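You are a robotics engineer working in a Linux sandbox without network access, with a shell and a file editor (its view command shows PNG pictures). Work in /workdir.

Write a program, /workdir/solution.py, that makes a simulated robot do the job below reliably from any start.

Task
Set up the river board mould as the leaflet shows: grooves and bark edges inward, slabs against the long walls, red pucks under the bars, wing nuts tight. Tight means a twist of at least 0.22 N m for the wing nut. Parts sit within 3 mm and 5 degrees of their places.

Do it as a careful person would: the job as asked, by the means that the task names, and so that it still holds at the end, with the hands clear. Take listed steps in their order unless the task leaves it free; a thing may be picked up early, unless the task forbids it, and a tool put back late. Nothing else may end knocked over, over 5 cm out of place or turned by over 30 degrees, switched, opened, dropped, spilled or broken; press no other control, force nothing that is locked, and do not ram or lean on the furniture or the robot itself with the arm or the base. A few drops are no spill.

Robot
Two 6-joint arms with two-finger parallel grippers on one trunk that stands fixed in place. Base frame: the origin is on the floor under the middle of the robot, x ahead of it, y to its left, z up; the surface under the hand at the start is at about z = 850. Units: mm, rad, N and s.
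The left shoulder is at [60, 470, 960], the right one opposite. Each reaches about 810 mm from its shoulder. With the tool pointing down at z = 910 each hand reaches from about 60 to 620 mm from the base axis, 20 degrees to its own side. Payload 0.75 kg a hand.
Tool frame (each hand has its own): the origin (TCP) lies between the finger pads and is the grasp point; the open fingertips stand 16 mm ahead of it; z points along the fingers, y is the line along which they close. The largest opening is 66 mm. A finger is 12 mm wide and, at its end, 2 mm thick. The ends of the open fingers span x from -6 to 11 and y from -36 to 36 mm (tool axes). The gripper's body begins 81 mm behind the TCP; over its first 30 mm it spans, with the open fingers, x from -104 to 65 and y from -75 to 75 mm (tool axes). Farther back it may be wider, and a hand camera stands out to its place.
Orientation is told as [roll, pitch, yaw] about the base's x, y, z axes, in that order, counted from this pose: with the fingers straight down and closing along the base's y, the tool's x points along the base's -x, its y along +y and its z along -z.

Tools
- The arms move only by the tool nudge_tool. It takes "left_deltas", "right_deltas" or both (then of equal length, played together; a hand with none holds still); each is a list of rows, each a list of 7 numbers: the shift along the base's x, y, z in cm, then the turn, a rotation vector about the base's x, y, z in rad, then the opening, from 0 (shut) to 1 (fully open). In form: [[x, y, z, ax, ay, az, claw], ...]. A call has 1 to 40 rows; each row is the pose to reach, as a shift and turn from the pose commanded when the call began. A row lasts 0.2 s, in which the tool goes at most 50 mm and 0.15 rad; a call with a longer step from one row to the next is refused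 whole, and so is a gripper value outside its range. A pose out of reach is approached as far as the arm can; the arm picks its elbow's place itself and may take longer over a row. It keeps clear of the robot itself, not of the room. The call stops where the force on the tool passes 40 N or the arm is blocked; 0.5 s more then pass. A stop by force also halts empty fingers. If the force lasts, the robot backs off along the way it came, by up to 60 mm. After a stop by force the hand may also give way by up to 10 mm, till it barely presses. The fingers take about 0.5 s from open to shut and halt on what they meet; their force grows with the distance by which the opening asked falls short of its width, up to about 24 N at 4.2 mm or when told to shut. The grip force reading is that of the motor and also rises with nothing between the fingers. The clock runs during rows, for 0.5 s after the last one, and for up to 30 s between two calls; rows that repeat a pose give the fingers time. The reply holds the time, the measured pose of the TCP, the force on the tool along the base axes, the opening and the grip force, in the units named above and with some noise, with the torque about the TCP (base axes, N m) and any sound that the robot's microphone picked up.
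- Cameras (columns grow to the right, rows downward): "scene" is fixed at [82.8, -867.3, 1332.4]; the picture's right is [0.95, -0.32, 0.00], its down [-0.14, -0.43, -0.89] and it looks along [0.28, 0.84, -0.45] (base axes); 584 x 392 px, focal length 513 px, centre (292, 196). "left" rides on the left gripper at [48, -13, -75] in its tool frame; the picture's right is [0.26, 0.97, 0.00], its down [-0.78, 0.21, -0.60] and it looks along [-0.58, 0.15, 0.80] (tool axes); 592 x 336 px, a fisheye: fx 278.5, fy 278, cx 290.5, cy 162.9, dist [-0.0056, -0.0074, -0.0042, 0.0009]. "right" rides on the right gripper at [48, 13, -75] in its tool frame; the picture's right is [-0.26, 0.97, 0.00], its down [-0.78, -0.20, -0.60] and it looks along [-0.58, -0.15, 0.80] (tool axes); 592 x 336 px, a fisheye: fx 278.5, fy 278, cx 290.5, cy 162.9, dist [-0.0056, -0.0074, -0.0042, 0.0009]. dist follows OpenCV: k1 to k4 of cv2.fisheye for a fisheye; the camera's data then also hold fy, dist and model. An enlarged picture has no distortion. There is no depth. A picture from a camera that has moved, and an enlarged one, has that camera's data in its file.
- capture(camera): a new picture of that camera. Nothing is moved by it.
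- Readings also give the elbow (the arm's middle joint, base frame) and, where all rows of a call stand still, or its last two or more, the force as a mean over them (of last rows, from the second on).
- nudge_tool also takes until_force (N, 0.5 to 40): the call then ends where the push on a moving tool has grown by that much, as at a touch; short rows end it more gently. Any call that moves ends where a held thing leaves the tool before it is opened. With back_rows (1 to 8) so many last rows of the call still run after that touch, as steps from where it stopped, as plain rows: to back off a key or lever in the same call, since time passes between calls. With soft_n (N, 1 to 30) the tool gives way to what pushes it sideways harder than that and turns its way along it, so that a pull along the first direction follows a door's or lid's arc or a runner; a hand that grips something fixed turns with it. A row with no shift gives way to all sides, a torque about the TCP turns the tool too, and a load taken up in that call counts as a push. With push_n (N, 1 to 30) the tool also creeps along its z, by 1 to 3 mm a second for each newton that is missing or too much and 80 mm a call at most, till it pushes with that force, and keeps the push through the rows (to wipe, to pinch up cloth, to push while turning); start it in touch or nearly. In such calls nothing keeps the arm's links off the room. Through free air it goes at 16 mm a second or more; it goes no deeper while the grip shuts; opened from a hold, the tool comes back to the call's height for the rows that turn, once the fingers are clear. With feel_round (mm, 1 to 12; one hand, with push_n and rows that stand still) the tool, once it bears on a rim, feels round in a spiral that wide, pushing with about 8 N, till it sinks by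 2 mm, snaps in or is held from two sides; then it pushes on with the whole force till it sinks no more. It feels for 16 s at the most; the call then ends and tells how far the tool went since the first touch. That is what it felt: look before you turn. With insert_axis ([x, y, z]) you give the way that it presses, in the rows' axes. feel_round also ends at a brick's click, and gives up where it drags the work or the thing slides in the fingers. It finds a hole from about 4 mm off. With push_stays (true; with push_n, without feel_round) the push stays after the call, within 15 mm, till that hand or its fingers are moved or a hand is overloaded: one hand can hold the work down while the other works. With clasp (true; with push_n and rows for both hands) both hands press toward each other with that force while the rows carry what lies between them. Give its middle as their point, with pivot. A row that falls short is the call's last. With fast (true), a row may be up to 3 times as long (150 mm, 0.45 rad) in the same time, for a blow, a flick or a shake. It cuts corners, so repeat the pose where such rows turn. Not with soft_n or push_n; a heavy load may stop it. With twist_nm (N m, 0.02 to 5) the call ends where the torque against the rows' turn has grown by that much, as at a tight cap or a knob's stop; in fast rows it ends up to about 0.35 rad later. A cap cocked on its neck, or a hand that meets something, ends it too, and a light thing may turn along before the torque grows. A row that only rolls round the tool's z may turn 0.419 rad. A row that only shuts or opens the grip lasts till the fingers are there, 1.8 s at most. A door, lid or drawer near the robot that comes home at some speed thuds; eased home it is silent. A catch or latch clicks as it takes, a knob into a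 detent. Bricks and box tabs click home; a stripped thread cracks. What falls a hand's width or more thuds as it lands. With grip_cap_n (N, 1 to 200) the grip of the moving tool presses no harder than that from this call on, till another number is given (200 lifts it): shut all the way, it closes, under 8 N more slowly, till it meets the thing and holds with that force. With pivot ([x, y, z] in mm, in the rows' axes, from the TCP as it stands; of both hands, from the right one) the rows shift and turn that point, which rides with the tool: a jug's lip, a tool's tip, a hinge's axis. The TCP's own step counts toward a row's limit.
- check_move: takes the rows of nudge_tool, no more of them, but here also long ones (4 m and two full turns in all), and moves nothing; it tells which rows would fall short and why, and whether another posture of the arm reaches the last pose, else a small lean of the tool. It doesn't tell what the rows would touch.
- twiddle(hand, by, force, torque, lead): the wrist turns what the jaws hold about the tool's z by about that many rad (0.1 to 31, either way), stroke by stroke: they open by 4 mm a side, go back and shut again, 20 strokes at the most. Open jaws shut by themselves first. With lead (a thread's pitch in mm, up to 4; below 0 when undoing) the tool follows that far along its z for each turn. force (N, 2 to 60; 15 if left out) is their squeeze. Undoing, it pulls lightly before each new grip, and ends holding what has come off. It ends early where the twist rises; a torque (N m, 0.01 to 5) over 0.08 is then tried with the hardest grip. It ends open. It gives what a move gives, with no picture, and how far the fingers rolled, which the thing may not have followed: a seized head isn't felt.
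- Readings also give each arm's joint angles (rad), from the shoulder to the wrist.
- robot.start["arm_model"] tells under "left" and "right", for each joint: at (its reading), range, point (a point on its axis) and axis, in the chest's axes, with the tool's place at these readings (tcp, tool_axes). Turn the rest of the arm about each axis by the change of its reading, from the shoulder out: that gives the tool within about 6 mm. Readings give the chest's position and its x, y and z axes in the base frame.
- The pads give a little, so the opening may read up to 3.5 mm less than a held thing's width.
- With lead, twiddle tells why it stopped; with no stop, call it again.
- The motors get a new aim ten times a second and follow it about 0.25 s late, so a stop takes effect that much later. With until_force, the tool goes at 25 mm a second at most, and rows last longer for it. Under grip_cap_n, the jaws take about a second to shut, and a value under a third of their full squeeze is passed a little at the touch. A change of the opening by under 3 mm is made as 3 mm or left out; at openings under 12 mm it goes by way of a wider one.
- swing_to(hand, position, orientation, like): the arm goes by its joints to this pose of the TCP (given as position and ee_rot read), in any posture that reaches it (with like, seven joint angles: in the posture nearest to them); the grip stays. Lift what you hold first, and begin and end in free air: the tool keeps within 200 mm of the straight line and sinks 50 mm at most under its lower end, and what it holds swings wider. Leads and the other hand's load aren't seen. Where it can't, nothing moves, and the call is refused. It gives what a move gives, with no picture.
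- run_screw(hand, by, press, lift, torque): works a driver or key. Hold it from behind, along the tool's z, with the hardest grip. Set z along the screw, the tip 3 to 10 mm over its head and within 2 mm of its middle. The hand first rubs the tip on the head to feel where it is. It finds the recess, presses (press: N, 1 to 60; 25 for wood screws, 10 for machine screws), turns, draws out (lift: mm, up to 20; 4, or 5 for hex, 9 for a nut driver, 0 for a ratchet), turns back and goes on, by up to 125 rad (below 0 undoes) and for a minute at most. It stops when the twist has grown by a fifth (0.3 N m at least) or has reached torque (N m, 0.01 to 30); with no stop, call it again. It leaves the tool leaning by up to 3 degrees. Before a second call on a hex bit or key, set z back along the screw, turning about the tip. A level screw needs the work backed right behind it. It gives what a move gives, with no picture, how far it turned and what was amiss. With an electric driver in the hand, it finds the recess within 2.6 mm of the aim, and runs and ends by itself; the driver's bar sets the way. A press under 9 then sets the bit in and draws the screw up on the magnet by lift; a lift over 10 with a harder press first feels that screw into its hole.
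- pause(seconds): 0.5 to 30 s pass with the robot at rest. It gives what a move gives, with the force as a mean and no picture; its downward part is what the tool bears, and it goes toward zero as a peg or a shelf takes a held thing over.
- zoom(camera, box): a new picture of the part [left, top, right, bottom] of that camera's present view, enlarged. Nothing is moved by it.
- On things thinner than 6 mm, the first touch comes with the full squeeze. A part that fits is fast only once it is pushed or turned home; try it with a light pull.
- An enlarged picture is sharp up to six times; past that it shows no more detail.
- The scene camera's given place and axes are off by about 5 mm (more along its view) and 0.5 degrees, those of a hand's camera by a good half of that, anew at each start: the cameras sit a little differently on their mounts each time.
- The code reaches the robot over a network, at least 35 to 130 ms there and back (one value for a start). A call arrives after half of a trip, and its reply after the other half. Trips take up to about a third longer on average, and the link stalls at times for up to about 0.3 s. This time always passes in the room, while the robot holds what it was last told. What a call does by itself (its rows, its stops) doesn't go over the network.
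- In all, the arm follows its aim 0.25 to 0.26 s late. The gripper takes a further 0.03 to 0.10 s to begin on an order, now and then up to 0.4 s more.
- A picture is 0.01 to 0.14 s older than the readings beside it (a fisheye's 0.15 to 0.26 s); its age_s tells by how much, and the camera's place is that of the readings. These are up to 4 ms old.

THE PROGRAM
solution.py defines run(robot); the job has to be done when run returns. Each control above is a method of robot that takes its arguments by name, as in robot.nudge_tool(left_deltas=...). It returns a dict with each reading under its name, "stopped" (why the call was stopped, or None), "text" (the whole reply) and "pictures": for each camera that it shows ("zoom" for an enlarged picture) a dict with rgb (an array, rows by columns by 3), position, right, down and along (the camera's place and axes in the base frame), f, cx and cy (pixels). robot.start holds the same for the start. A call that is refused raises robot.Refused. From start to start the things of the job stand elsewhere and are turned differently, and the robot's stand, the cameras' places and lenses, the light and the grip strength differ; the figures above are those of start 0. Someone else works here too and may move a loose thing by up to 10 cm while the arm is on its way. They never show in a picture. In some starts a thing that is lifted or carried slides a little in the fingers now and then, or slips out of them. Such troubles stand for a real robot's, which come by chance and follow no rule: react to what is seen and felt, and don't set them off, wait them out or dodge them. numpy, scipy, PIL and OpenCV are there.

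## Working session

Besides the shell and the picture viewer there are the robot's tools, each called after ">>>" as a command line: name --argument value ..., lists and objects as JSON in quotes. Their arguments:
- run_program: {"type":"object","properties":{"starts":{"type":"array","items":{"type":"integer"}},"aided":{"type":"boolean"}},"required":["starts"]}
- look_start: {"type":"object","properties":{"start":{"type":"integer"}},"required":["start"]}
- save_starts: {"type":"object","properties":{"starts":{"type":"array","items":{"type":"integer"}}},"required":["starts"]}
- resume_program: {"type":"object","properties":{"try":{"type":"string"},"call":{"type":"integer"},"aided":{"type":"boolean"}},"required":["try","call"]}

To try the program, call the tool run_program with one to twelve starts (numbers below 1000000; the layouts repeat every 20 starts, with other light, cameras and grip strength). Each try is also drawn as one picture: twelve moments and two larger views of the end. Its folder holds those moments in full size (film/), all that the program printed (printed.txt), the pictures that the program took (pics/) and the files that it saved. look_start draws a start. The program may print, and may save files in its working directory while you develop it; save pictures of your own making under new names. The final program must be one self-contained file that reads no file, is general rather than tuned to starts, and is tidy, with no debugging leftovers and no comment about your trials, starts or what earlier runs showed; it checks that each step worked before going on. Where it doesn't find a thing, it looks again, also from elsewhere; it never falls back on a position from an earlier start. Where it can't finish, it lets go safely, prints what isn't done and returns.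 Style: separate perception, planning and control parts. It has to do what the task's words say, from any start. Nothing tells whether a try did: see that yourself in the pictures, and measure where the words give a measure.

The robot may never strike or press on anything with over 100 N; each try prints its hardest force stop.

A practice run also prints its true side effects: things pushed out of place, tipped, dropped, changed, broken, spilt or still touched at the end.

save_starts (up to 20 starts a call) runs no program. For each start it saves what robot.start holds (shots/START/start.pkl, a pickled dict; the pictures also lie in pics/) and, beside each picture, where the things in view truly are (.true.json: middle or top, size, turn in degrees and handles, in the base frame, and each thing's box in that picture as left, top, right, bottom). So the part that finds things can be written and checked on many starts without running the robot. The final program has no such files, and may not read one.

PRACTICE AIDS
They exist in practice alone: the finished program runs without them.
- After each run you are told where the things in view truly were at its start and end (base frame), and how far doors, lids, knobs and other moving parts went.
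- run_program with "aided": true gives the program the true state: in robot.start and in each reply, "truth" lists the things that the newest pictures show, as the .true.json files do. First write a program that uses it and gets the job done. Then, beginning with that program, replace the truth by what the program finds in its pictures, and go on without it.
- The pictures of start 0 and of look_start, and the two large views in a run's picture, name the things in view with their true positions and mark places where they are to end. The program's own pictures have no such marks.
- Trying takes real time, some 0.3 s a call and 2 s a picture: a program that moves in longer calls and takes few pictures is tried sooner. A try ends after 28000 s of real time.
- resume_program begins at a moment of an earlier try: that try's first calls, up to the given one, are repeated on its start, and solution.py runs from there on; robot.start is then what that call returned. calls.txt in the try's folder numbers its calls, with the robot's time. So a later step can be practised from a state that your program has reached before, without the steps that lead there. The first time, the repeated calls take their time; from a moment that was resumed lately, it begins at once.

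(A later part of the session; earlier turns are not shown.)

```bash
cd /workdir; cat src/i_plan.py
```

```text
from h_space import *
# ======================================================================================
# Planning 2: where each part belongs, and the grasps and stopovers that take it there
# ======================================================================================

FLIPPED, ON_END = rot(EX * np.pi), rot(EY * np.pi / 2)
SLAB_Y = STUD_Y - LONG_WALL[1] / 2 - SLAB_BACK
SLAB_GAP, SLAB_PLAY = 23.0, 1.5
BAR_TOP = LONG_WALL[2] + BAR[2]
NUT_START = STUD_TOP - 9.0
SHOULDER_TORQUE = 11.95


def alike(kind, T, period=None):
    """The poses in which a part looks the same as at T."""
    turns = [rot_z(yaw) for yaw in np.arange(0, 2 * np.pi - 0.01, period or kind.period or 15 * DEG)]
    if kind in (END, CLAMP):
        turns += [R @ FLIPPED for R in turns]
    return T[..., None, :, :] @ np.array([turned(np.eye(4), R, kind.shape.centre * EZ) for R in turns])


class Place:
    """Where a part belongs in the mould's frame. It is set down at the offset from there, straight
    down from the height entry."""

    def __init__(self, kind, position, yaw, entry, offset=(0, 0, 0)):
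        self.kind, self.T, self.entry, self.offset = kind, pose(position, rot_z(yaw)), entry, np.array(offset, float)
        self.retouches = 0

    def poses(self, mould):
        """All poses that the part may be set down in."""
        return alike(self.kind, mould @ shifted(self.T, self.offset), 15 * DEG if self.kind is NUT else None)


def leaflet():
    """The places to fill, step by step."""
    sides, corners = (-1, 1), list(itertools.product((-1, 1), (1, -1)))
    return [[Place(LONG, (0, y * STUD_Y, 0), np.pi * (y > 0), STUD_TOP) for y in sides],
            [Place(END, (x * (GROOVE[0] + GROOVE[1]) / 2, 0, 0), np.pi / 2, LONG_WALL[2]) for x in sides],
            [Place(kind, (0, y * SLAB_Y, 0), np.pi * (y > 0), END_WALL[2], (0, -y * SLAB_GAP, 0))
             for kind, y in ((WALNUT_SLAB, -1), (ASH_SLAB, 1))],
            [Place(PUCK, (x * STUD_X, y * PUCK_Y, SLAB_HEIGHT), 0, 10) for x, y in corners],
            [Place(CLAMP, (x * STUD_X, 0, LONG_WALL[2]), np.pi / 2, STUD_TOP - LONG_WALL[2]) for x in sides],
            [Place(WASHER, (x * STUD_X, y * STUD_Y, BAR_TOP), 0, STUD_TOP - BAR_TOP) for x, y in corners],
            [Place(NUT, (x * STUD_X, y * STUD_Y, BAR_TOP + WASHER_HEIGHT), 0, STUD_TOP - NUT_START,
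                   (0, 0, NUT_START - BAR_TOP - WASHER_HEIGHT)) for x, y in corners]]


def misplacement(mould, part, place):
    """The step from a place to a part's pose, in the mould's axes. Turns that don't show are left out,
    and a slab that lies between the end walls is no farther along than they let it."""
    poses = alike(part.kind, place.T)
    steps = np.array([step_between(T, inv(mould) @ part.T) for T in poses])
    step = steps[np.linalg.norm(steps[:, 3:], axis=1).argmin()]
    if part.kind in SLABS and abs(step[0]) < 6 and abs(step[2]) < 3:
        step[0] = np.clip(step[0], -SLAB_PLAY, SLAB_PLAY)
    return step * [1, 1, 1, 1, 1, part.shape.radius > 50]


def pinches(kind):
    """The ways to pinch a part: the point between the pads, the line along which they close, the
    width there, and how far the fingertips reach past the point."""
    if kind is LONG:
        return [((x, 0, 28), EY, LONG_WALL[1], 8) for x in range(-60, 61, 15)]
    if kind is END:
        return [((x, 0, 20), axis, width, 4) for x in (-55, -25, 0, 25, 55) for axis, width in ((EY, END_WALL[1]), (EZ, END_WALL[2]))]
    if kind in SLABS:
        widths = ASH_WIDTHS if kind is ASH_SLAB else WALNUT_WIDTHS
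        xs = np.linspace(-SLAB_LENGTH / 2, SLAB_LENGTH / 2, len(widths))
        return [((xs[i], widths[i] / 2 - SLAB_BACK, 17), EY, widths[i], 5) for i in range(5, len(widths) - 5)
                if abs(widths[i + 1] - widths[i - 1]) < 3]
    if kind is CLAMP:
        return [((x, 0, 8), EY, BAR[1], 4) for x in range(0, 46, 15)]
    if kind is NUT:
        return [((0, 0, 6.5), EY, 2 * HUB_RADIUS, 3.5), ((0, 0, 16), EX, 2 * WING[2][0], 4)]
    if kind is PUCK:
        return [((0, 0, PUCK_HEIGHT / 2), EY, 2 * PUCK_RADIUS, 3.5)]
    return [((0, 0, WASHER_HEIGHT / 2), EY, 2 * WASHER_RADIUS, sink) for sink in (3.5, 6.5)]


@functools.lru_cache(maxsize=None)
class Grasps:
    """The tool's poses in a part's frame, with the point and width pinched and a cost for a less sure grip."""

    def __init__(self, kind):
        rows = []
        leans = range(-180, 180, 15) if kind is END else range(-60, 61, 5) if kind is NUT else range(-40, 41, 5)
        for (point, closing, width, sink), side, lean in itertools.product(pinches(kind), (1, -1) if kind.period == 2 * np.pi or kind is CLAMP else (1,), leans):
            z = rot(closing * lean * DEG) @ (-EY if closing[2] else -EZ)
            R = np.c_[np.cross(side * closing, z), side * closing, z]
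            T = pose(point - R @ (TIP - [0.3, 0, sink]), R)
            body = apply(T, gripper_clouds(round(width))[1])
            if min(solid.distance(body).min() for solid in kind.shape.solids) > 4:
                twist = 2 * (kind.mass * point[0] / 16) ** 2 + (point[0] / 100) ** 2
                rows.append((T, point, width, twist + 3 * (kind is NUT and width > 20) + 0.6 * (kind is WASHER and sink < 5)))
        self.poses, self.points, self.widths, self.costs = map(np.array, zip(*rows))


def lean_cost(tool_z, tool_x, leeway=0):
    """Steep tools and steep views from the camera are preferred."""
    lean, sight = (np.arccos(np.clip(-v[..., 2], -1, 1)) for v in (tool_z, 0.9 * tool_z - 0.436 * tool_x))
    return np.where(lean < (62 + 8 * leeway) * DEG, 2 * lean ** 2 + sight ** 2, np.inf)


def fitting(relief, kind, tools, openings, wedging, leeway):
    """How well open grippers fit in among the things: a cost, and how far each has to rise to clear the support."""
    costs, lifts = np.zeros(len(tools)), np.zeros(len(tools))
    openings = np.minimum(np.rint(openings), FULL_OPENING)
    for opening in np.unique(openings):
        some = openings == opening
        fingers, body = (apply(tools[some], cloud) for cloud in gripper_clouds(opening))
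        lift = np.maximum(relief.rise(fingers, 1.5) + (0 if kind is WASHER else 2), 0)
        tight = 0.5 * (relief.rise(fingers, 3) > lift + 1) + 0.4 * (relief.rise(fingers, 6) > lift + 1) \
            + 1.0 * (relief.rise(body, 12) + 12 > lift)
        if wedging:
            wedged = np.maximum(relief.rise(apply(tools[some], blade_cloud(opening)), 1.5) + 2, 3)
            tight, lift = tight + 3 * (lift >= 6), np.where(lift < 6, lift, wedged)
        fits = (lift < (9 if kind is WASHER else 6) + 6 * leeway) & (relief.rise(body, 6 - 3 * leeway) + 5 - 5 * leeway < lift)
        costs[some] = np.where(fits, tight + 0.05 * lift, np.inf)
        lifts[some] = lift
    return costs, lifts


def tool_costs(hand, relief, kind, tools, entry, openings, wedging=False, leeway=0):
    """What it costs a hand to come straight down from the height entry to each of the poses, and the rises.
    With leeway, the margins are used up that a plan keeps for a part that slides in the fingers."""
    costs, lifts = lean_cost(tools[:, :3, 2], tools[:, :3, 0], leeway), np.zeros(len(tools))
    costs[np.linalg.norm(hand.chain.wrist(tools), axis=1) > sum(hand.chain.lengths[1:3]) + 15] = np.inf
    some = np.isfinite(costs)
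    if some.any():
        costs[some] += np.maximum(*(strain(hand.chain, hand.angles_for(lifted(tools[some], height)), leeway) for height in (0, entry)))
        some = np.isfinite(costs)
        tight, lifts[some] = fitting(relief, kind, tools[some], openings[some], wedging, leeway)
        costs[some] += tight
    return costs, lifts


class Options:
    """What each hand's grasps cost on a part, with the tool's poses and openings. Of the part's
    poses, the skews about its length and the gaps beside it, the best one counts."""

    def __init__(self, hands, relief, kind, poses, entry, gaps, skews=(0,), picking=False):
        grasps, tried = Grasps(kind), []
        count = len(grasps.costs)
        for skew, (rank, gap) in itertools.product(skews, enumerate(gaps)):
            tools = (poses[:, None] @ turned(grasps.poses, rot(EX * skew), grasps.points.mean(0))).reshape(-1, 4, 4)
            openings = np.tile(np.minimum(grasps.widths + 2 * gap + 45 * abs(skew), FULL_OPENING), len(poses))
            extra = np.where(np.abs(poses[:, 2, :3] @ grasps.poses[:, :3, 1].T) < 0.15, grasps.costs, np.inf).ravel() \
                + 15 * skew ** 2 + 1.5 * bool(skew) + 0.6 * rank
            tried.append((tools, openings, extra, np.full(len(extra), bool(skew))))
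        tools, openings, extra, skewed = map(np.concatenate, zip(*tried))
        some, rows = np.isfinite(extra), []
        for hand in hands:
            costs, lifts = extra.copy(), np.zeros(len(extra))
            more, lifts[some] = tool_costs(hand, relief, kind, tools[some], entry, openings[some], picking and kind.shape.radius > 50)
            costs[some] += more + (picking and kind is WASHER) * 8 * (lifts[some] > 0) * (1 - tools[some, 2, 2] ** 2)
            best = costs.reshape(-1, count).argmin(0) * count + np.arange(count)
            rows.append((costs[best], lifted(tools[best], lifts[best]), openings[best], poses[best // count % len(poses)], skewed[best]))
        self.costs, self.tools, self.openings, self.poses, self.skewed = map(np.concatenate, zip(*rows))


def least_costs(hands, kind, poses):
    """Lower bounds of the costs of all grasps, for each of many sets of poses."""
    grasps = Grasps(kind)
    xs, ys, zs = (np.einsum('paij,gj->pagi', poses[..., :3, :3], grasps.poses[:, :3, i]).astype(np.float32) for i in range(3))
    costs, bounds = np.where(np.abs(ys[..., 2]) < 0.15, grasps.costs + lean_cost(zs, xs), np.inf), []
    for hand in hands:
        wrists = apply(poses, apply(grasps.poses, [0, 0, -hand.chain.lengths[5]])) - hand.chain.shoulder
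        spare = sum(hand.chain.lengths[1:3]) - np.linalg.norm(wrists, axis=-1)
        bounds.append((costs + np.where(spare > 3, 2 * np.maximum(1 - spare / 35, 0) ** 2, np.inf)).min(1))
    return np.hstack(bounds)


def stopovers(scene, part):
    """Poses in which a part can be put down for a while, on the board or on what is already in place."""
    kind, mould = part.kind, scene.plate.T
    relief = Relief(scene.board, [p for p in scene.parts if p is not part])
    support = Relief(scene.board, [p for p in scene.parts if p.place or p is scene.plate])
    rests = [UPRIGHT] + [ON_END] * bool(kind is END and abs(part.T[2, 1]) > 0.7)
    spots = box_corners((-330, -230, -110, -40, 0, 40, 110, 230, 280, 330), (-85, -47, 0, 47), (0,))
    grid = box_corners(np.linspace(-1, 1, 41 if kind.shape.radius > 50 else 9), np.linspace(-1, 1, 9), (0,))
    frames = (mould @ pose(spots[:, None], axis_turns(2, np.arange(0, kind.period + 0.01 - 15 * DEG * bool(kind.period), 15 * DEG)))).reshape(-1, 4, 4)
    corners = (grid[:, None, :2] * box_corners((-1, 1), (-1, 1), (0,))[:, :2]).min(-1) > (0.45 if kind.shape.radius > 50 else 0.9)
    found = []
    for R in rests:
        footprints = apply(frames, grid * (np.ptp(kind.shape.corners @ R.T, axis=0) / 2 + (5 if R is UPRIGHT else 18)))
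        borne = support.at(footprints) > relief.at(footprints, 6).max(1)[:, None] - 0.9
        steady = (borne[..., None] & corners).any(1).all(1)
        found += [lifted(frame @ kind.resting(R, 0), np.median(support.at(points)[bears]) - frame[2, 3])
                  for frame, points, bears in zip(frames[steady], footprints[steady], borne[steady])]
    return np.array(found).reshape(-1, 4, 4)


class Move:
    """One hand picks a part up and puts it down in a place, or else at a stopover."""

    def __init__(self, part, hands, start, choice, place, stopover, cost):
        grasps = Grasps(part.kind)
        h, g = divmod(choice, len(grasps.costs))
        self.part, self.hand, self.place, self.stopover, self.cost = part, hands[h], place, stopover, cost
        self.opening, self.width = start.openings[choice], grasps.widths[g]
        self.grasp = inv(part.T) @ start.tools[choice]
        labels = inv(part.T) @ start.poses[choice]
        self.point, self.closing = apply(labels, grasps.points[g]), labels[:3, :3] @ grasps.poses[g, :3, 1]


class Planner:
    """Finds the first move of the cheapest way, by at most two stopovers, from a part's pose to one of the places."""

    STOPOVER = 5.0

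    def __init__(self, scene, kind, places, askew):
        self.scene, self.mould, self.kind, self.hands, self.places = scene, scene.plate.T, kind, scene.hands, places
        self.skews = np.arange(-askew, askew + 1, 8) * DEG
        self.parts = [p for p in scene.parts if p.kind is kind and not p.place]
        relief = Relief(scene.board, [p for p in scene.parts if p not in self.parts])
        self.ends = np.array([self._end_costs(relief, place) for place in places])

    def _end_costs(self, relief, place):
        costs = Options(self.hands, relief, self.kind, place.poses(self.mould), place.entry + 8, (3,)).costs
        if self.kind is NUT:
            grasps = Grasps(NUT)
            costs += np.tile(np.where(grasps.widths < 20, 8 * np.arccos(-grasps.poses[:, 2, 2]) ** 2, np.inf), len(self.hands))
        return costs

    def _start(self, relief, part):
        options = Options(self.hands, relief, self.kind, alike(self.kind, part.T), 25, (7, 4, 3), self.skews, picking=True)
        options.costs += np.random.default_rng(part.setbacks).random(len(options.costs)) * max(part.setbacks - 1, 0)
        return options

    def _direct(self, part, start):
        totals = self.ends + np.where(start.skewed, np.inf, start.costs)
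        place, choice = np.unravel_index(totals.argmin(), totals.shape)
        return Move(part, self.hands, start, choice, self.places[place], None, totals.min())

    def _by_stopover(self, part, start, limit):
        """The best move to a stopover, if the whole way costs less than the limit. Stopovers are
        rated by lower bounds, and checked in full only when they are on the best way."""
        relief = Relief(self.scene.board, [p for p in self.scene.parts if p is not part])
        poses = alike(self.kind, stopovers(self.scene, part))
        costs, checked, last = least_costs(self.hands, self.kind, poses), np.zeros(len(poses), bool), self.ends.min(0)
        while len(poses):
            one = (costs + last).min(1) + self.STOPOVER
            onward = costs + one[:, None]
            two = (costs + onward.min(0)).min(1) + self.STOPOVER
            totals = (costs + start.costs).min(1) + np.minimum(one, two)
            first = totals.argmin()
            if totals[first] >= limit:
                break
            needed = [first] + [(onward + costs[first]).min(1).argmin()] * bool(two[first] < one[first])
            if checked[needed].all():
                return Move(part, self.hands, start, (costs[first] + start.costs).argmin(), None, poses[first, 0], totals[first])
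            for i in needed:
                if not checked[i]:
                    exact = Options(self.hands, relief, self.kind, poses[i], 25, (7,)).costs
                    costs[i], checked[i] = np.maximum(exact - 0.5, costs[i]), True
        return None

    def next_move(self):
        """The move to make next, or None if no part can be brought to a place."""
        relief, starts, best = Relief(self.scene.board, self.scene.parts), {}, None
        for part in sorted(self.parts, key=lambda part: norm(part.at - self.mould[:3, 3])):
            starts[part] = self._start(relief, part)
            move = self._direct(part, starts[part])
            best = move if best is None or move.cost < best.cost else best
            if best.cost < self.ends.min() + 1.5:
                break
        for part, start in sorted(starts.items(), key=lambda item: item[1].costs.min()):
            if start.costs.min() + self.ends.min() + self.STOPOVER + 2 < best.cost:
                best = self._by_stopover(part, start, best.cost - 1) or best
        return best if best and np.isfinite(best.cost) else None


def plan_move(scene, places):
    """The next move towards the places. Long walls may be taken a little askew, other parts only if need be."""
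    kind = places[0].kind
    return next(filter(None, (Planner(scene, kind, places, askew).next_move() for askew in (24 * (kind is LONG), 40))), None)


def plan_slide(hand, relief, most_torque):
    """The shift over the free board that brings the held part near enough for the shoulder to lift it."""
    lengths = np.arange(0, 121, 8.0)
    shifts = lengths[:, None, None] * np.array([level(angle) for angle in np.arange(24) * 15 * DEG])
    tools = shifted(hand.tool, shifts)
    angles = hand.angles_for(tools.reshape(-1, 4, 4)).reshape(*shifts.shape[:2], 6)
    excess = (hand.own_torques(angles) + hand.load_torques(angles))[..., 1] - most_torque
    if excess[0, 0] < 0:
        return np.zeros(3)
    rises = relief.rise(apply(tools, tool_cloud(hand)), 4.5)
    free = (rises < max(rises[0, 0], 0) + 4) & (strain(hand.chain, angles) <= strain(hand.chain, angles[0, 0]) + 1)
    costs = np.where(np.logical_and.accumulate(free), 500 * np.maximum(excess + 0.2, 0) + lengths[:, None], np.inf)
    return shifts.reshape(-1, 3)[costs.argmin()]


def best_release(hand, relief, poses, entry):
    """Of the poses for the held part, the one that suits the hand best, and its cost."""
    tools = poses @ inv(hand.part.grip)
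    costs = tool_costs(hand, relief, hand.part.kind, tools, entry, np.full(len(tools), hand.opening + 5), leeway=1)[0]
    return min(zip(poses, costs), key=lambda option: option[1], default=(None, np.inf))


def steep_poses(hand, point, leans):
    """Poses of the tool with its tip at a point, leaning towards the shoulder and rolled every way."""
    turns, leans = (a.ravel() for a in np.meshgrid(np.arange(-165, 166, 15) * DEG, leans))
    R = rot_z(heading(point - hand.chain.shoulder)) @ axis_turns(1, -leans) @ axis_turns(2, turns) @ TOOL_DOWN
    return pose(point - R @ TIP, R)


def slab_gaps(mould, slab):
    """How far the two ends of a slab's sawn edge are from its long wall."""
    ends = apply(inv(mould @ slab.place.T) @ slab.T, [(x * SLAB_LENGTH / 2, -SLAB_BACK, 0) for x in (-1, 1)])
    return ends[:, 1] + SLAB_BACK


def plan_push(hands, relief, mould, slab):
    """The hand, its pose in the river and the way to go, to push a slab against its long wall."""
    gaps, widths = slab_gaps(mould, slab), ASH_WIDTHS if slab.kind is ASH_SLAB else WALNUT_WIDTHS
    x = 70 * (gaps[1] - gaps[0]) / max(gaps.sum(), 1.0) + (-4 if slab.kind is ASH_SLAB else -2)
    bark = np.interp(x, np.linspace(-SLAB_LENGTH / 2, SLAB_LENGTH / 2, len(widths)), widths) - SLAB_BACK
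    direction, options = -(mould @ slab.place.T)[:3, 1], []
    for hand, away in itertools.product(hands, (9, 13, 17)):
        tools = steep_poses(hand, apply(slab.T, (x, bark + away, SLAB_HEIGHT - 11)), np.arange(0, 41, 5) * DEG)
        costs, lifts = tool_costs(hand, relief, slab.kind, tools, 40, np.zeros(len(tools)))
        costs += strain(hand.chain, hand.angles_for(shifted(tools, direction * (gaps.mean() + away + 5)))) + 0.3 * lifts \
            + 0.5 * np.abs(np.sin(2 * np.arcsin(np.clip(tools[:, :3, 1] @ direction, -1, 1))))
        options.append((costs.min(), hand, lifted(tools, lifts)[costs.argmin()], away))
    cost, hand, tool, away = min(options, key=lambda option: option[0])
    trace('   push plan', hand.name, cost, away, x, gaps)
    return (hand, tool, direction, np.interp(x, (-SLAB_LENGTH / 2, SLAB_LENGTH / 2), gaps), away) if np.isfinite(cost) else None


# How parts are led in. A row gives the shift along and across the part, the height of its lowest edge's middle over
# the entry, and the degrees by which its leading end and its leading side dip. The first row is the start, the others
# are steps from there. A level step ends at a touch.
STRAIGHT = [(0, 0, 3, 0, 0)]
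INTO_GROOVES = [(-2.5, -3, 6, 1.5, 12), (0, 0, -12, 0, 0), (7, 0, 0, 0, 0), (0, 0, -2, -2, 0), (0, 6.5, 0, 0, 0),
                (0, 0, -7, 0.5, -7), (0, -0.5, -5, 0, -5)]
BETWEEN_WALLS = [(-4, 0, 10, 2.5, 0), (0, 0, -13, 0, 0), (9, 0, 0, 0, 0), (0, 0, -9, -2.5, 0), (-0.5, 0, -8, 0, 0)]
SPIRAL = [(r * np.cos(a), r * np.sin(a), 0) for r, a in zip(np.linspace(1.5, 4.5, 25), np.arange(25) * np.pi / 4)]


class Way:
    """How a kind of part goes into its place: the rows that lead it in, how closely it has to start,
    how far from its middle the points lie that have to meet the mould, its play once it is in, and
    how far over its place it may be let go of."""

    def __init__(self, kind, rows, tolerance, reach, play, fall):
        self.kind, self.start, self.steps, self.fall = kind, np.array(rows[0], float), np.array(rows[1:], float), fall
        self.tolerance, self.play, self.keys = tolerance, play, np.array([[-reach, 0, 0], [reach, 0, 0]], float)

    def pose(self, T, row, ends=1, sides=1):
        """The part's pose at a row, where T is its pose at the entry."""
        along, size = T[:3, 0] * ends, np.ptp(self.kind.shape.corners, axis=0)
        across = np.cross(EZ, along) * sides
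        edge = apply(T, self.kind.shape.centre) - EZ * size[2] / 2 + across * size[1] / 2
        x, y, z, pitch, roll = row
        return shifted(turned(T, rot(np.cross(EZ, along * pitch + across * roll) * DEG), edge), along * x + across * y + EZ * z)


WAYS = {way.kind: way for way in (
    Way(LONG, STRAIGHT, 0.9, STUD_X, 0.4, 3.5), Way(END, INTO_GROOVES, 1.4, END_WALL[0] / 2, 0.5, 3.5),
    *(Way(kind, BETWEEN_WALLS, 2.0, SLAB_LENGTH / 2, SLAB_PLAY, 3.5) for kind in SLABS),
    Way(PUCK, STRAIGHT, 0.9, 0, 1.2, 6), Way(CLAMP, STRAIGHT, 1.1, STUD_Y, 0.6, 3.5),
    Way(WASHER, STRAIGHT, 0.7, 0, 0.4, 8), Way(NUT, STRAIGHT, 0.7, 0, 0.3, 6))}
```

```bash
cd /workdir; cat src/l_work.py
```

```text
from k_survey import *
# ======================================================================================
# Control 3: looking, travelling, picking up and putting down
# ======================================================================================


class Lost(Setback):
    """A part isn't where it was thought to be."""

    def __init__(self, part):
        super().__init__(f'lost a {part.name}')
        self.part = part

    def __reduce__(self):  # dev
        return Lost, (self.part,)  # dev


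def squared_up(grip, point, closing, play):
    """A part's pose in the tool's frame once the pads have centred it and turned it square, but for
    some play about its length."""
    closing, point = grip[:3, :3] @ closing, apply(grip, point)
    turn = rotvec(rot_between(closing, EY * np.sign(closing[1])))
    turn -= grip[:3, 0] * np.clip(turn @ grip[:3, 0], -play, play)
    return shifted(turned(grip, rot(turn), point), -EY * point[1])


def slack(part, size):
    """The covariance and pivot of a step that a part may have made, in the fingers or on what it stands on."""
    if part.hand:
        turns = [0.4 if part.kind is LONG else 0.1, 1.5 if part.shape.radius > 50 else 3, 0.1]
        return spread(np.array([1.2, 0.03, 1.2]) * size, np.array(turns) * size), TIP
    return spread([size, size, 0], [0, 0, size * 50 / part.shape.radius]), apply(part.T, part.shape.centre)


def slips(part, far=False):
    """Larger steps that a part is apt to make, in its own frame: turns and slides in the fingers, or a nut's spin."""
    if not part.hand:
        return pose(R=axis_turns(2, np.arange(0, 180, 9 if part.kind is NUT and part.T[2, 2] > 0.9 and not far else 180) * DEG))
    if far:
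        rolls, swings, shifts = (0,), np.array([-32, -20, -10, 10, 20, 32]), box_corners((0,), (0,), (-7, 0, 7))
    else:
        rolls, swings, shifts = (0, 7, -7, 14, -14) if part.kind is LONG else (0,), np.array([0, 6, -6, 12, -12, 20, -20]), np.zeros((1, 3))
    turns = [rot(np.array([roll, swing, 0]) * DEG) for swing in swings * (1 if part.shape.radius > 50 else 2) for roll in rolls]
    grips = [shifted(turned(part.grip, R, TIP), step) for R in turns for step in shifts]
    return inv(part.grip) @ np.array([*grips, *shifted(part.grip, box_corners((-5, 0, 5), (0,), (-6, 0, 5)) * (2 if far else 1))])


class Worker:
    def __init__(self, scene, arms):
        self.scene, self.arms, self.plate = scene, {arm.hand: arm for arm in arms}, scene.plate
        self.taken_at, self.taken_width, self.mould_checked, self.supports = None, 0, False, {}

    def relief(self):
        return Relief(self.scene.board, [part for part in self.scene.parts if not part.hand])

    def jostled(self, size):
        """Allow for the mould's having been pushed by about size mm."""
        self.scene.loosen(self.plate, *slack(self.plate, size))
        for part in self.scene.parts:
            if part.place and WAYS[part.kind].play > 1:
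                self.scene.loosen(part, *slack(part, min(size / 4, 0.3)))
            elif part.place and part.shape.radius > 50:
                self.scene.fix(part, self.plate, part.place, self.plate.T @ part.seat, WAYS[part.kind].play)

    def unsettle(self, part, size):
        """Allow for a part's having moved by about size mm. What sits firmly in the mould takes that along."""
        covariance, pivot = slack(part, size)
        if part.place and WAYS[part.kind].play < 1:
            self.scene.loosen(self.plate, *slack(self.plate, size))
            covariance = spread(0, [0, 0, 2.5 * size * (part.kind is NUT)])
        self.scene.loosen(part, covariance, pivot)

    def loaded_arm(self):
        return next((arm for arm in self.arms.values() if arm.hand.part), None)

    def fitted(self, shot, part):
        """A fit without the other parts that the shot doesn't bear out, and the support of the given part."""
        fit = self.scene.fit(shot, fingers=shot.opening > 5, wide=True)
        fit.supports = {p: evenly_supported(fit, twin) for p, twin in fit.twins.items() if fit.support(twin)[1] >= 12}
        astray = [fit.twins[p] for p, support in fit.supports.items() if support < 0.25 and p is not part]
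        fit.supports = {p: support for p, support in fit.supports.items() if fit.support(fit.twins[p])[1] >= 40}
        if astray:
            fit.leave_out(astray)
        trace('   fit', shot.hand.name, np.round(fit.support(), 2), fit.strayed()[:6] * [1, 1, 1, 57, 57, 57], [f'{p.name} {s:.2f}' for p, s in fit.supports.items()])
        return fit, evenly_supported(fit, fit.twins[part]) if part in fit.twins else 0.0

    def glance(self, arm):
        """Learn from a wide picture, and return it."""
        shot = arm.shoot_wide()
        fit = self.fitted(shot, arm.hand.part)[0]
        self.supports = fit.supports if fit.support()[0] > 0.45 else {part: 0 for part in fit.supports if part.place or part is self.plate}
        if fit.support()[0] > 0.45:
            self.scene.accept(fit)
        snapshot(shot.refresh(), self.scene.parts + shot.screens, 'look')
        return shot

    def mould_support(self):
        """How well the last wide picture bore the mould out."""
        return np.mean([support for part, support in self.supports.items()
                        if part is self.plate or part.place and part.shape.radius > 50] or [1])

    def sight_mould(self, arm):
        """See that the mould is where it is thought to be, before the held part comes down on it."""
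        checked, self.mould_checked = self.mould_checked, False
        for size, height in ((0, 0), (5, 0), (5, 70)):
            if size:
                self.jostled(size)
            if height:
                arm.rise(height)
            self.glance(arm)
            trace('   mould', round(self.mould_support(), 2))
            if self.mould_support() > (0.35 if checked else 0.5):
                return
        raise Lost(self.plate)

    def likeliest_slip(self, shot, part, T, steps):
        """The slip from the pose T after which the shot bears a part out best."""
        others, supports = [p for p in self.scene.parts if p is not part], []
        covariance, pivot = slack(part, 1.5)
        axes = own_axes(part.hand.tool) @ lever(pivot, part.grip[:3, 3]) if part.hand else lever(pivot, part.at)
        for step in steps:
            body = Body(part.name, part.shape, T @ step)
            fit = Fit([shot], [body], [body], axes @ covariance @ axes.T + spread(0.2, 0.1), others).settle((5, 2))
            supports.append(evenly_supported(fit, body))
        trace('   slips', np.round(supports, 2))
        return steps[np.argmax(supports)]

    def observe(self, arm, part, size, points=None, least=0.4):
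        """Learn from a picture of a part that may have moved by about size mm. Where that doesn't
        fit, wider steps and slips are tried. Returns whether the part was seen."""
        corners = apply(part.T, part.shape.corners)
        shot = arm.shoot(corners if points is None else np.vstack([corners, points]), 110)
        before, grip, was, best = self.scene.catch_up(shot), part.grip, part.T, None
        good = 0.6 if part.kind is NUT else 0.66
        for size, steps, enough in ((size, None, good), (2, slips(part), good), (4, None, least + 0.05), (2, slips(part, far=True), 0)):
            if steps is not None and len(steps) == 1:
                continue
            step = np.eye(4) if steps is None else self.likeliest_slip(shot, part, best[0].twins.get(part, part).T, steps)
            self.scene.covariance, part.T, part.grip = before.copy(), was @ step, grip @ step if part.hand else None
            self.unsettle(part, size)
            if size > 3:
                self.scene.loosen_hand(arm.hand, spread(0.8, 0.2))
            if size > 3 and part.hand:
                self.scene.loosen(part, spread([0, 1, 0], [3, 0, 1]), TIP)
            fit, support = self.fitted(shot, part)
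            if best is None or support > best[1] + (0.15 if part.hand and steps is not None else 0.1):
                best = fit, support, self.scene.covariance, part.T, part.grip
            if best[1] > enough:
                break
        fit, support, self.scene.covariance, part.T, part.grip = best
        if support > least:
            self.scene.accept(fit)
            trace('   saw', part.name, round(support, 2), step_between(was, part.T) * [1, 1, 1, 57, 57, 57])
        snapshot(shot.refresh(), self.scene.parts + shot.screens, 'see')
        return support > least

    def travel(self, arm, goal, opening=None, gap=22):
        """Go over everything to the joint angles goal, once the other arm is out of the way."""
        relief = self.relief()
        for other in self.arms.values():
            if other is not arm and not other.parked:
                self.park(other)
        arm.anchor()
        arm.claw = arm.claw if opening is None else opening / FULL_OPENING
        arm.glide(route(arm.hand, relief, goal, tool_cloud(arm.hand, opening), gap), 0.55 if arm.hand.part else 0.75, hold=2)

    def park(self, arm):
        arm.park(route(arm.hand, self.relief(), arm.parking, tool_cloud(arm.hand))[:-1])

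    def hover_height(self, arm, tool, opening, gap):
        return max(self.relief().rise(apply(tool, tool_cloud(arm.hand, opening)), 9), 0) + gap

    def hover(self, arm, tool, opening, gap):
        """The joint angles at which the tool is clear of everything, over the given pose."""
        return raised_angles(arm.hand, arm.hand.angles_for(tool), self.hover_height(arm, tool, opening, gap))

    def pick(self, move):
        arm, hand, part = self.arms[move.hand], move.hand, move.part
        small = part.shape.radius < 50
        self.travel(arm, self.hover(arm, part.T @ move.grasp, move.opening, 22), move.opening)
        expected = part.T
        if not self.observe(arm, part, 0.7, least=max(0.52 - 0.1 * part.setbacks, 0.28)):
            raise Lost(part)
        if norm(step_between(expected, part.T) * np.repeat([1, part.shape.radius * bool(part.kind.period)], 3)) > 6:
            raise Setback('the part lies otherwise than planned for')
        tool = part.T @ turned(move.grasp, rot_z(0 if part.kind.period else -step_between(expected, part.T)[5]), np.zeros(3))
        fingers = apply(tool, gripper_clouds(round(move.opening))[0])
        grounded = part.kind is WASHER and fingers[:, 2].min() > part.at[2] - 1.2
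        if grounded:
            tool = shifted(tool, (part.at - fingers[fingers[:, 2] < fingers[:, 2].min() + 0.9].mean(0)) * [1, 1, 0])
        height = self.hover_height(arm, tool, move.opening, 12)
        arm.home_in(hand.tool_at(self.hover(arm, tool, move.opening, 12)), 2.5, height=7, tries=4)
        arm.through([lifted(tool, 1)])
        if not arm.home_in(tool, 1.2 if small else 2.0, height=1.5 if small else 2.5, tries=5):
            trace('   blocked')
            raise Lost(part)
        if grounded:
            arm.press(lambda: arm.misses(tool, TIP)[2] + 1, 2.5)
        skew = np.arcsin(min(norm(np.cross(part.T[:3, :3] @ move.closing, hand.tool[:3, 1])), 1)) / DEG
        arm.set_opening(0)
        trace('   shut', hand.opening, move.width, 'skew', round(skew, 1))
        if abs(hand.opening - move.width + 0.5) > 3.5:
            arm.set_opening(move.opening)
            raise Lost(part)
        play = (6 + 3 * max(hand.opening - move.width - 0.2, 0)) * DEG if skew > 5 else 0
        self.scene.attach(part, hand, squared_up(inv(hand.tool) @ part.T, move.point, move.closing, play))
        wobble = 1.5 if small else 0.4
        self.scene.loosen(part, spread([1 + skew / 15, 0.4, 1 + skew / 12], [wobble + skew / 7, 1 + skew / 10, wobble + skew / 20]), TIP)
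        self.taken_at, self.taken_width = hand.tool, hand.opening
        slide = plan_slide(hand, self.relief(), SHOULDER_TORQUE - 0.15 * part.setbacks)
        if slide.any():
            trace('   slide in', slide)
            arm.relax()
            arm.through([shifted(hand.tool, slide)], 0.15, free=False)
        arm.bearing, self.taken_at = True, hand.tool
        arm.rise(max(height + 10, self.hover_height(arm, hand.tool, None, 12) * slide.any()))
        self.check_load(arm, 1)

    def holds(self, arm):
        return abs(arm.hand.opening - self.taken_width) < 5

    def check_load(self, arm, slip, points=None):
        """See how the held part sits, as it may have slid in the fingers."""
        part = arm.hand.part
        if not self.holds(arm) or not self.observe(arm, part, slip, points):
            raise Lost(part)

    def put(self, place, stopovers=None):
        """Put the held part in its place, or else down in one of the given poses."""
        arm = self.loaded_arm()
        hand, part = arm.hand, arm.hand.part
        way, entry = WAYS[part.kind], place.entry if place else 10
        T, cost = best_release(hand, self.relief(), place.poses(self.plate.T) if place else alike(part.kind, stopovers).reshape(-1, 4, 4), entry + 5)
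        trace('   release cost', cost)
        if not np.isfinite(cost):
            raise Setback('the grip does not suit the place')
        local = inv(self.plate.T) @ T
        targets = apply(lifted(T, entry), way.keys)
        over = hand.tool_at(self.hover(arm, T @ inv(part.grip), None, 18))
        if place:
            over = lookout(hand, over, targets)
        self.travel(arm, self.hover(arm, over, None, max(0, 18 + self.relief().rise(apply(over, tool_cloud(hand)), 9))))
        self.check_load(arm, 1, targets)
        if place:
            self.sight_mould(arm)
        if place and part.kind is not PUCK:
            self.lead_in(arm, place, local)
        else:
            height = self.finger_room(hand, self.plate.T @ local) + 3
            tool = lifted(self.plate.T @ local, height + 1) @ inv(part.grip)
            arm.through([hand.tool_at(self.hover(arm, tool, None, 10)), lifted(tool, 3)])
            self.check_load(arm, 0.3)
            arm.home_in(lifted(self.plate.T @ local, height) @ inv(part.grip), way.tolerance if place else 2.5, apply(part.grip, way.keys), 1.7, 8)
        self.set_down(arm, local, way.fall if place else 6)
        self.let_go(arm, place, local)

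    def finger_room(self, hand, T):
        """How far the held part has to stay over the pose T, for the fingers to have room to open."""
        fingers = apply(T @ inv(hand.part.grip), gripper_clouds(round(hand.opening + 7))[0])
        return np.clip(self.relief().rise(fingers, 1.5) + 1, 0, 12)

    def sinking(self, arm, T):
        """How far both ends of the held part are below where they would be at the pose T."""
        part = arm.hand.part
        misses = arm.misses(T @ inv(part.grip), apply(part.grip, WAYS[part.kind].keys))
        trace('      misses', misses.ravel())
        return misses[:, 2].min()

    def lead_in(self, arm, place, local):
        """Start the held part into its place."""
        hand, part, way = arm.hand, arm.hand.part, WAYS[arm.hand.part.kind]

        def entry():
            return lifted(self.plate.T @ local, place.entry)

        def tool(row, signs):
            return way.pose(entry(), row, *signs) @ inv(part.grip)

        choices = sorted(itertools.product((1, -1), repeat=2), key=lambda signs: strain(hand.chain, hand.angles_for(tool(way.start, signs))))
        for attempt in range(3 if len(way.steps) else 5):
            signs = choices[(attempt + 3 * part.setbacks) // 2 % 3]
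            arm.through([hand.tool_at(self.hover(arm, tool(way.start, signs), None, 6)), lifted(tool(way.start, signs), 2)])
            self.check_load(arm, 0.3)
            arm.home_in(tool(way.start, signs), way.tolerance, apply(part.grip, way.keys), tries=8)
            if len(way.steps):
                self.wedge_in(arm, way, functools.partial(tool, signs=signs))
            else:
                self.peg_in(arm, entry())
            self.jostled(0.7)
            self.check_load(arm, 1)
            if self.sinking(arm, entry()) > (8 if len(way.steps) else 3):
                return
            arm.relax()
            arm.rise(max(self.sinking(arm, entry()), 0) + 12)
            self.check_load(arm, 1)
        raise Setback('found no way in')

    def peg_in(self, arm, entry):
        """Press the held part lightly on the studs, and rub it round on them if it doesn't sink."""
        sinking, step = functools.partial(self.sinking, arm, entry), 3 if arm.hand.part.kind is WASHER else 4.5
        if not arm.press(sinking, step, 4.5):
            pressed = arm.hand.tool_at(arm.aim)
            arm.through([*shifted(pressed, np.array(SPIRAL)), lifted(pressed, -1)], 0.06, free=False, hold=2)
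            if sinking() > 2:
                arm.press(sinking, step, 4.5)

    def wedge_in(self, arm, way, tool):
        """Dip one corner of the held part into the gap, slide it up to the sides, and level it."""
        row = way.start
        for step in way.steps:
            if step[2:].any():
                row = row + step
                arm.through([tool(row)], 0.08, free=False)
            else:
                row = row + unit(step) * arm.slide(unit((tool(row + step) - tool(row))[:3, 3]), norm(step))

    def set_down(self, arm, local, early):
        """Lower the held part straight down to the height of the pose local in the mould's frame, or as
        far as the fingers can go with it. It may come to rest so many mm early."""
        hand, part, T = arm.hand, arm.hand.part, self.plate.T @ local
        tilted = part.kind in (WASHER, NUT)
        T = stepped(T, step_between(T, part.T) * [1, 1, 0, tilted, tilted, 1])
        T, last = lifted(T, self.finger_room(hand, T)), -np.inf
        if part.kind is not PUCK:
            arm.through([T @ inv(part.grip)], 0.15, free=False)
        arm.bearing = False
        for depth in (1, 4, 7, 10):
            if part.kind is PUCK:
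                arm.dip(-self.sinking(arm, T))
            else:
                arm.through([lifted(T, -depth) @ inv(part.grip)], 0.1, free=False)
            if self.sinking(arm, T) <= -early:
                self.check_load(arm, 1)
            sunk = self.sinking(arm, T)
            if sunk > -1.5 or -early < sunk < last + 0.7:
                return
            last = sunk
        raise Setback('the part does not go down')

    def let_go(self, arm, place, local):
        hand, part = arm.hand, arm.hand.part
        arm.relax()
        self.scene.detach(part)
        self.scene.set_level(part, self.plate.T @ local)
        self.jostled(0.4)
        if place:
            play, T = WAYS[part.kind].play, self.plate.T @ local
            T = T if part.shape.radius > 50 else pose(T[:3, 3], part.T[:3, :3])
            self.scene.fix(part, self.plate, place, part.T if play > 1 else T, play)
        arm.set_opening(hand.opening + 7)
        arm.rise(self.hover_height(arm, hand.tool, None, 25))
        if not self.observe(arm, part, 0 if place else 1.5):
            raise Lost(part)
        trace('   placed', step_between(local, inv(self.plate.T) @ part.T) * [1, 1, 1, 57, 57, 57])

    def on_stud(self, part):
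        local = apply(inv(self.plate.T), part.at)
        return part.kind in (WASHER, NUT) and norm(np.abs(local[:2]) - [STUD_X, STUD_Y]) < 3 and local[2] < STUD_TOP - 4

    def put_back(self, arm):
        """Let go of a part whose pose in the fingers isn't known, low over the spot that it was taken from."""
        hand, part = arm.hand, arm.hand.part
        tool = lifted(self.taken_at, 3 if part.shape.radius > 50 else 9)
        self.travel(arm, self.hover(arm, tool, None, 30), gap=22 + part.shape.radius / 4)
        arm.home_in(hand.tool_at(self.hover(arm, tool, None, 30)), 4, height=10, tries=2)
        arm.through([tool], 0.1)
        self.drop(arm)

    def drop(self, arm):
        """Open the fingers and take it that the hand is empty."""
        self.scene.detach(arm.hand.part)
        arm.bearing = False
        arm.set_opening(max(arm.hand.opening + 8, 14))
        arm.rise(50)

    def push(self, slab):
        """Push a slab towards its long wall, with shut fingers at its bark."""
        plan = plan_push(self.scene.hands, self.relief(), self.plate.T, slab)
        if plan is None:
            raise Setback('no hand reaches the bark')
        hand, tool, direction, gap, away = plan
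        arm, grip = self.arms[hand], inv(slab.T) @ tool
        self.travel(arm, self.hover(arm, tool, 50, 18), 50)
        if not self.observe(arm, slab, 0.3):
            raise Lost(slab)
        tool = slab.T @ grip
        arm.set_opening(0)
        arm.home_in(hand.tool_at(self.hover(arm, tool, 0, 10)), 2.5, height=7, tries=4)
        arm.through([tool])
        arm.home_in(tool, 2.5, height=2.5, tries=3)
        origin = hand.tool[:3, 3]
        arm.slide(direction, gap + away + 4, lag=5.5, first=gap + away - 6)
        pushed = (hand.tool[:3, 3] - origin) @ direction
        arm.through([shifted(hand.tool, -4 * direction)])
        arm.rise(self.hover_height(arm, hand.tool, 50, 25))
        arm.set_opening(50)
        self.scene.fix(slab, self.plate, slab.place, self.plate.T @ shifted(slab.place.T, slab.place.offset / SLAB_GAP * np.clip(gap + away - 6 - pushed, 0.3, gap)), 1.5)
        self.jostled(1.2)
        if not self.observe(arm, slab, 1):
            raise Lost(slab)
        trace('   pushed', pushed, slab_gaps(self.plate.T, slab))
```

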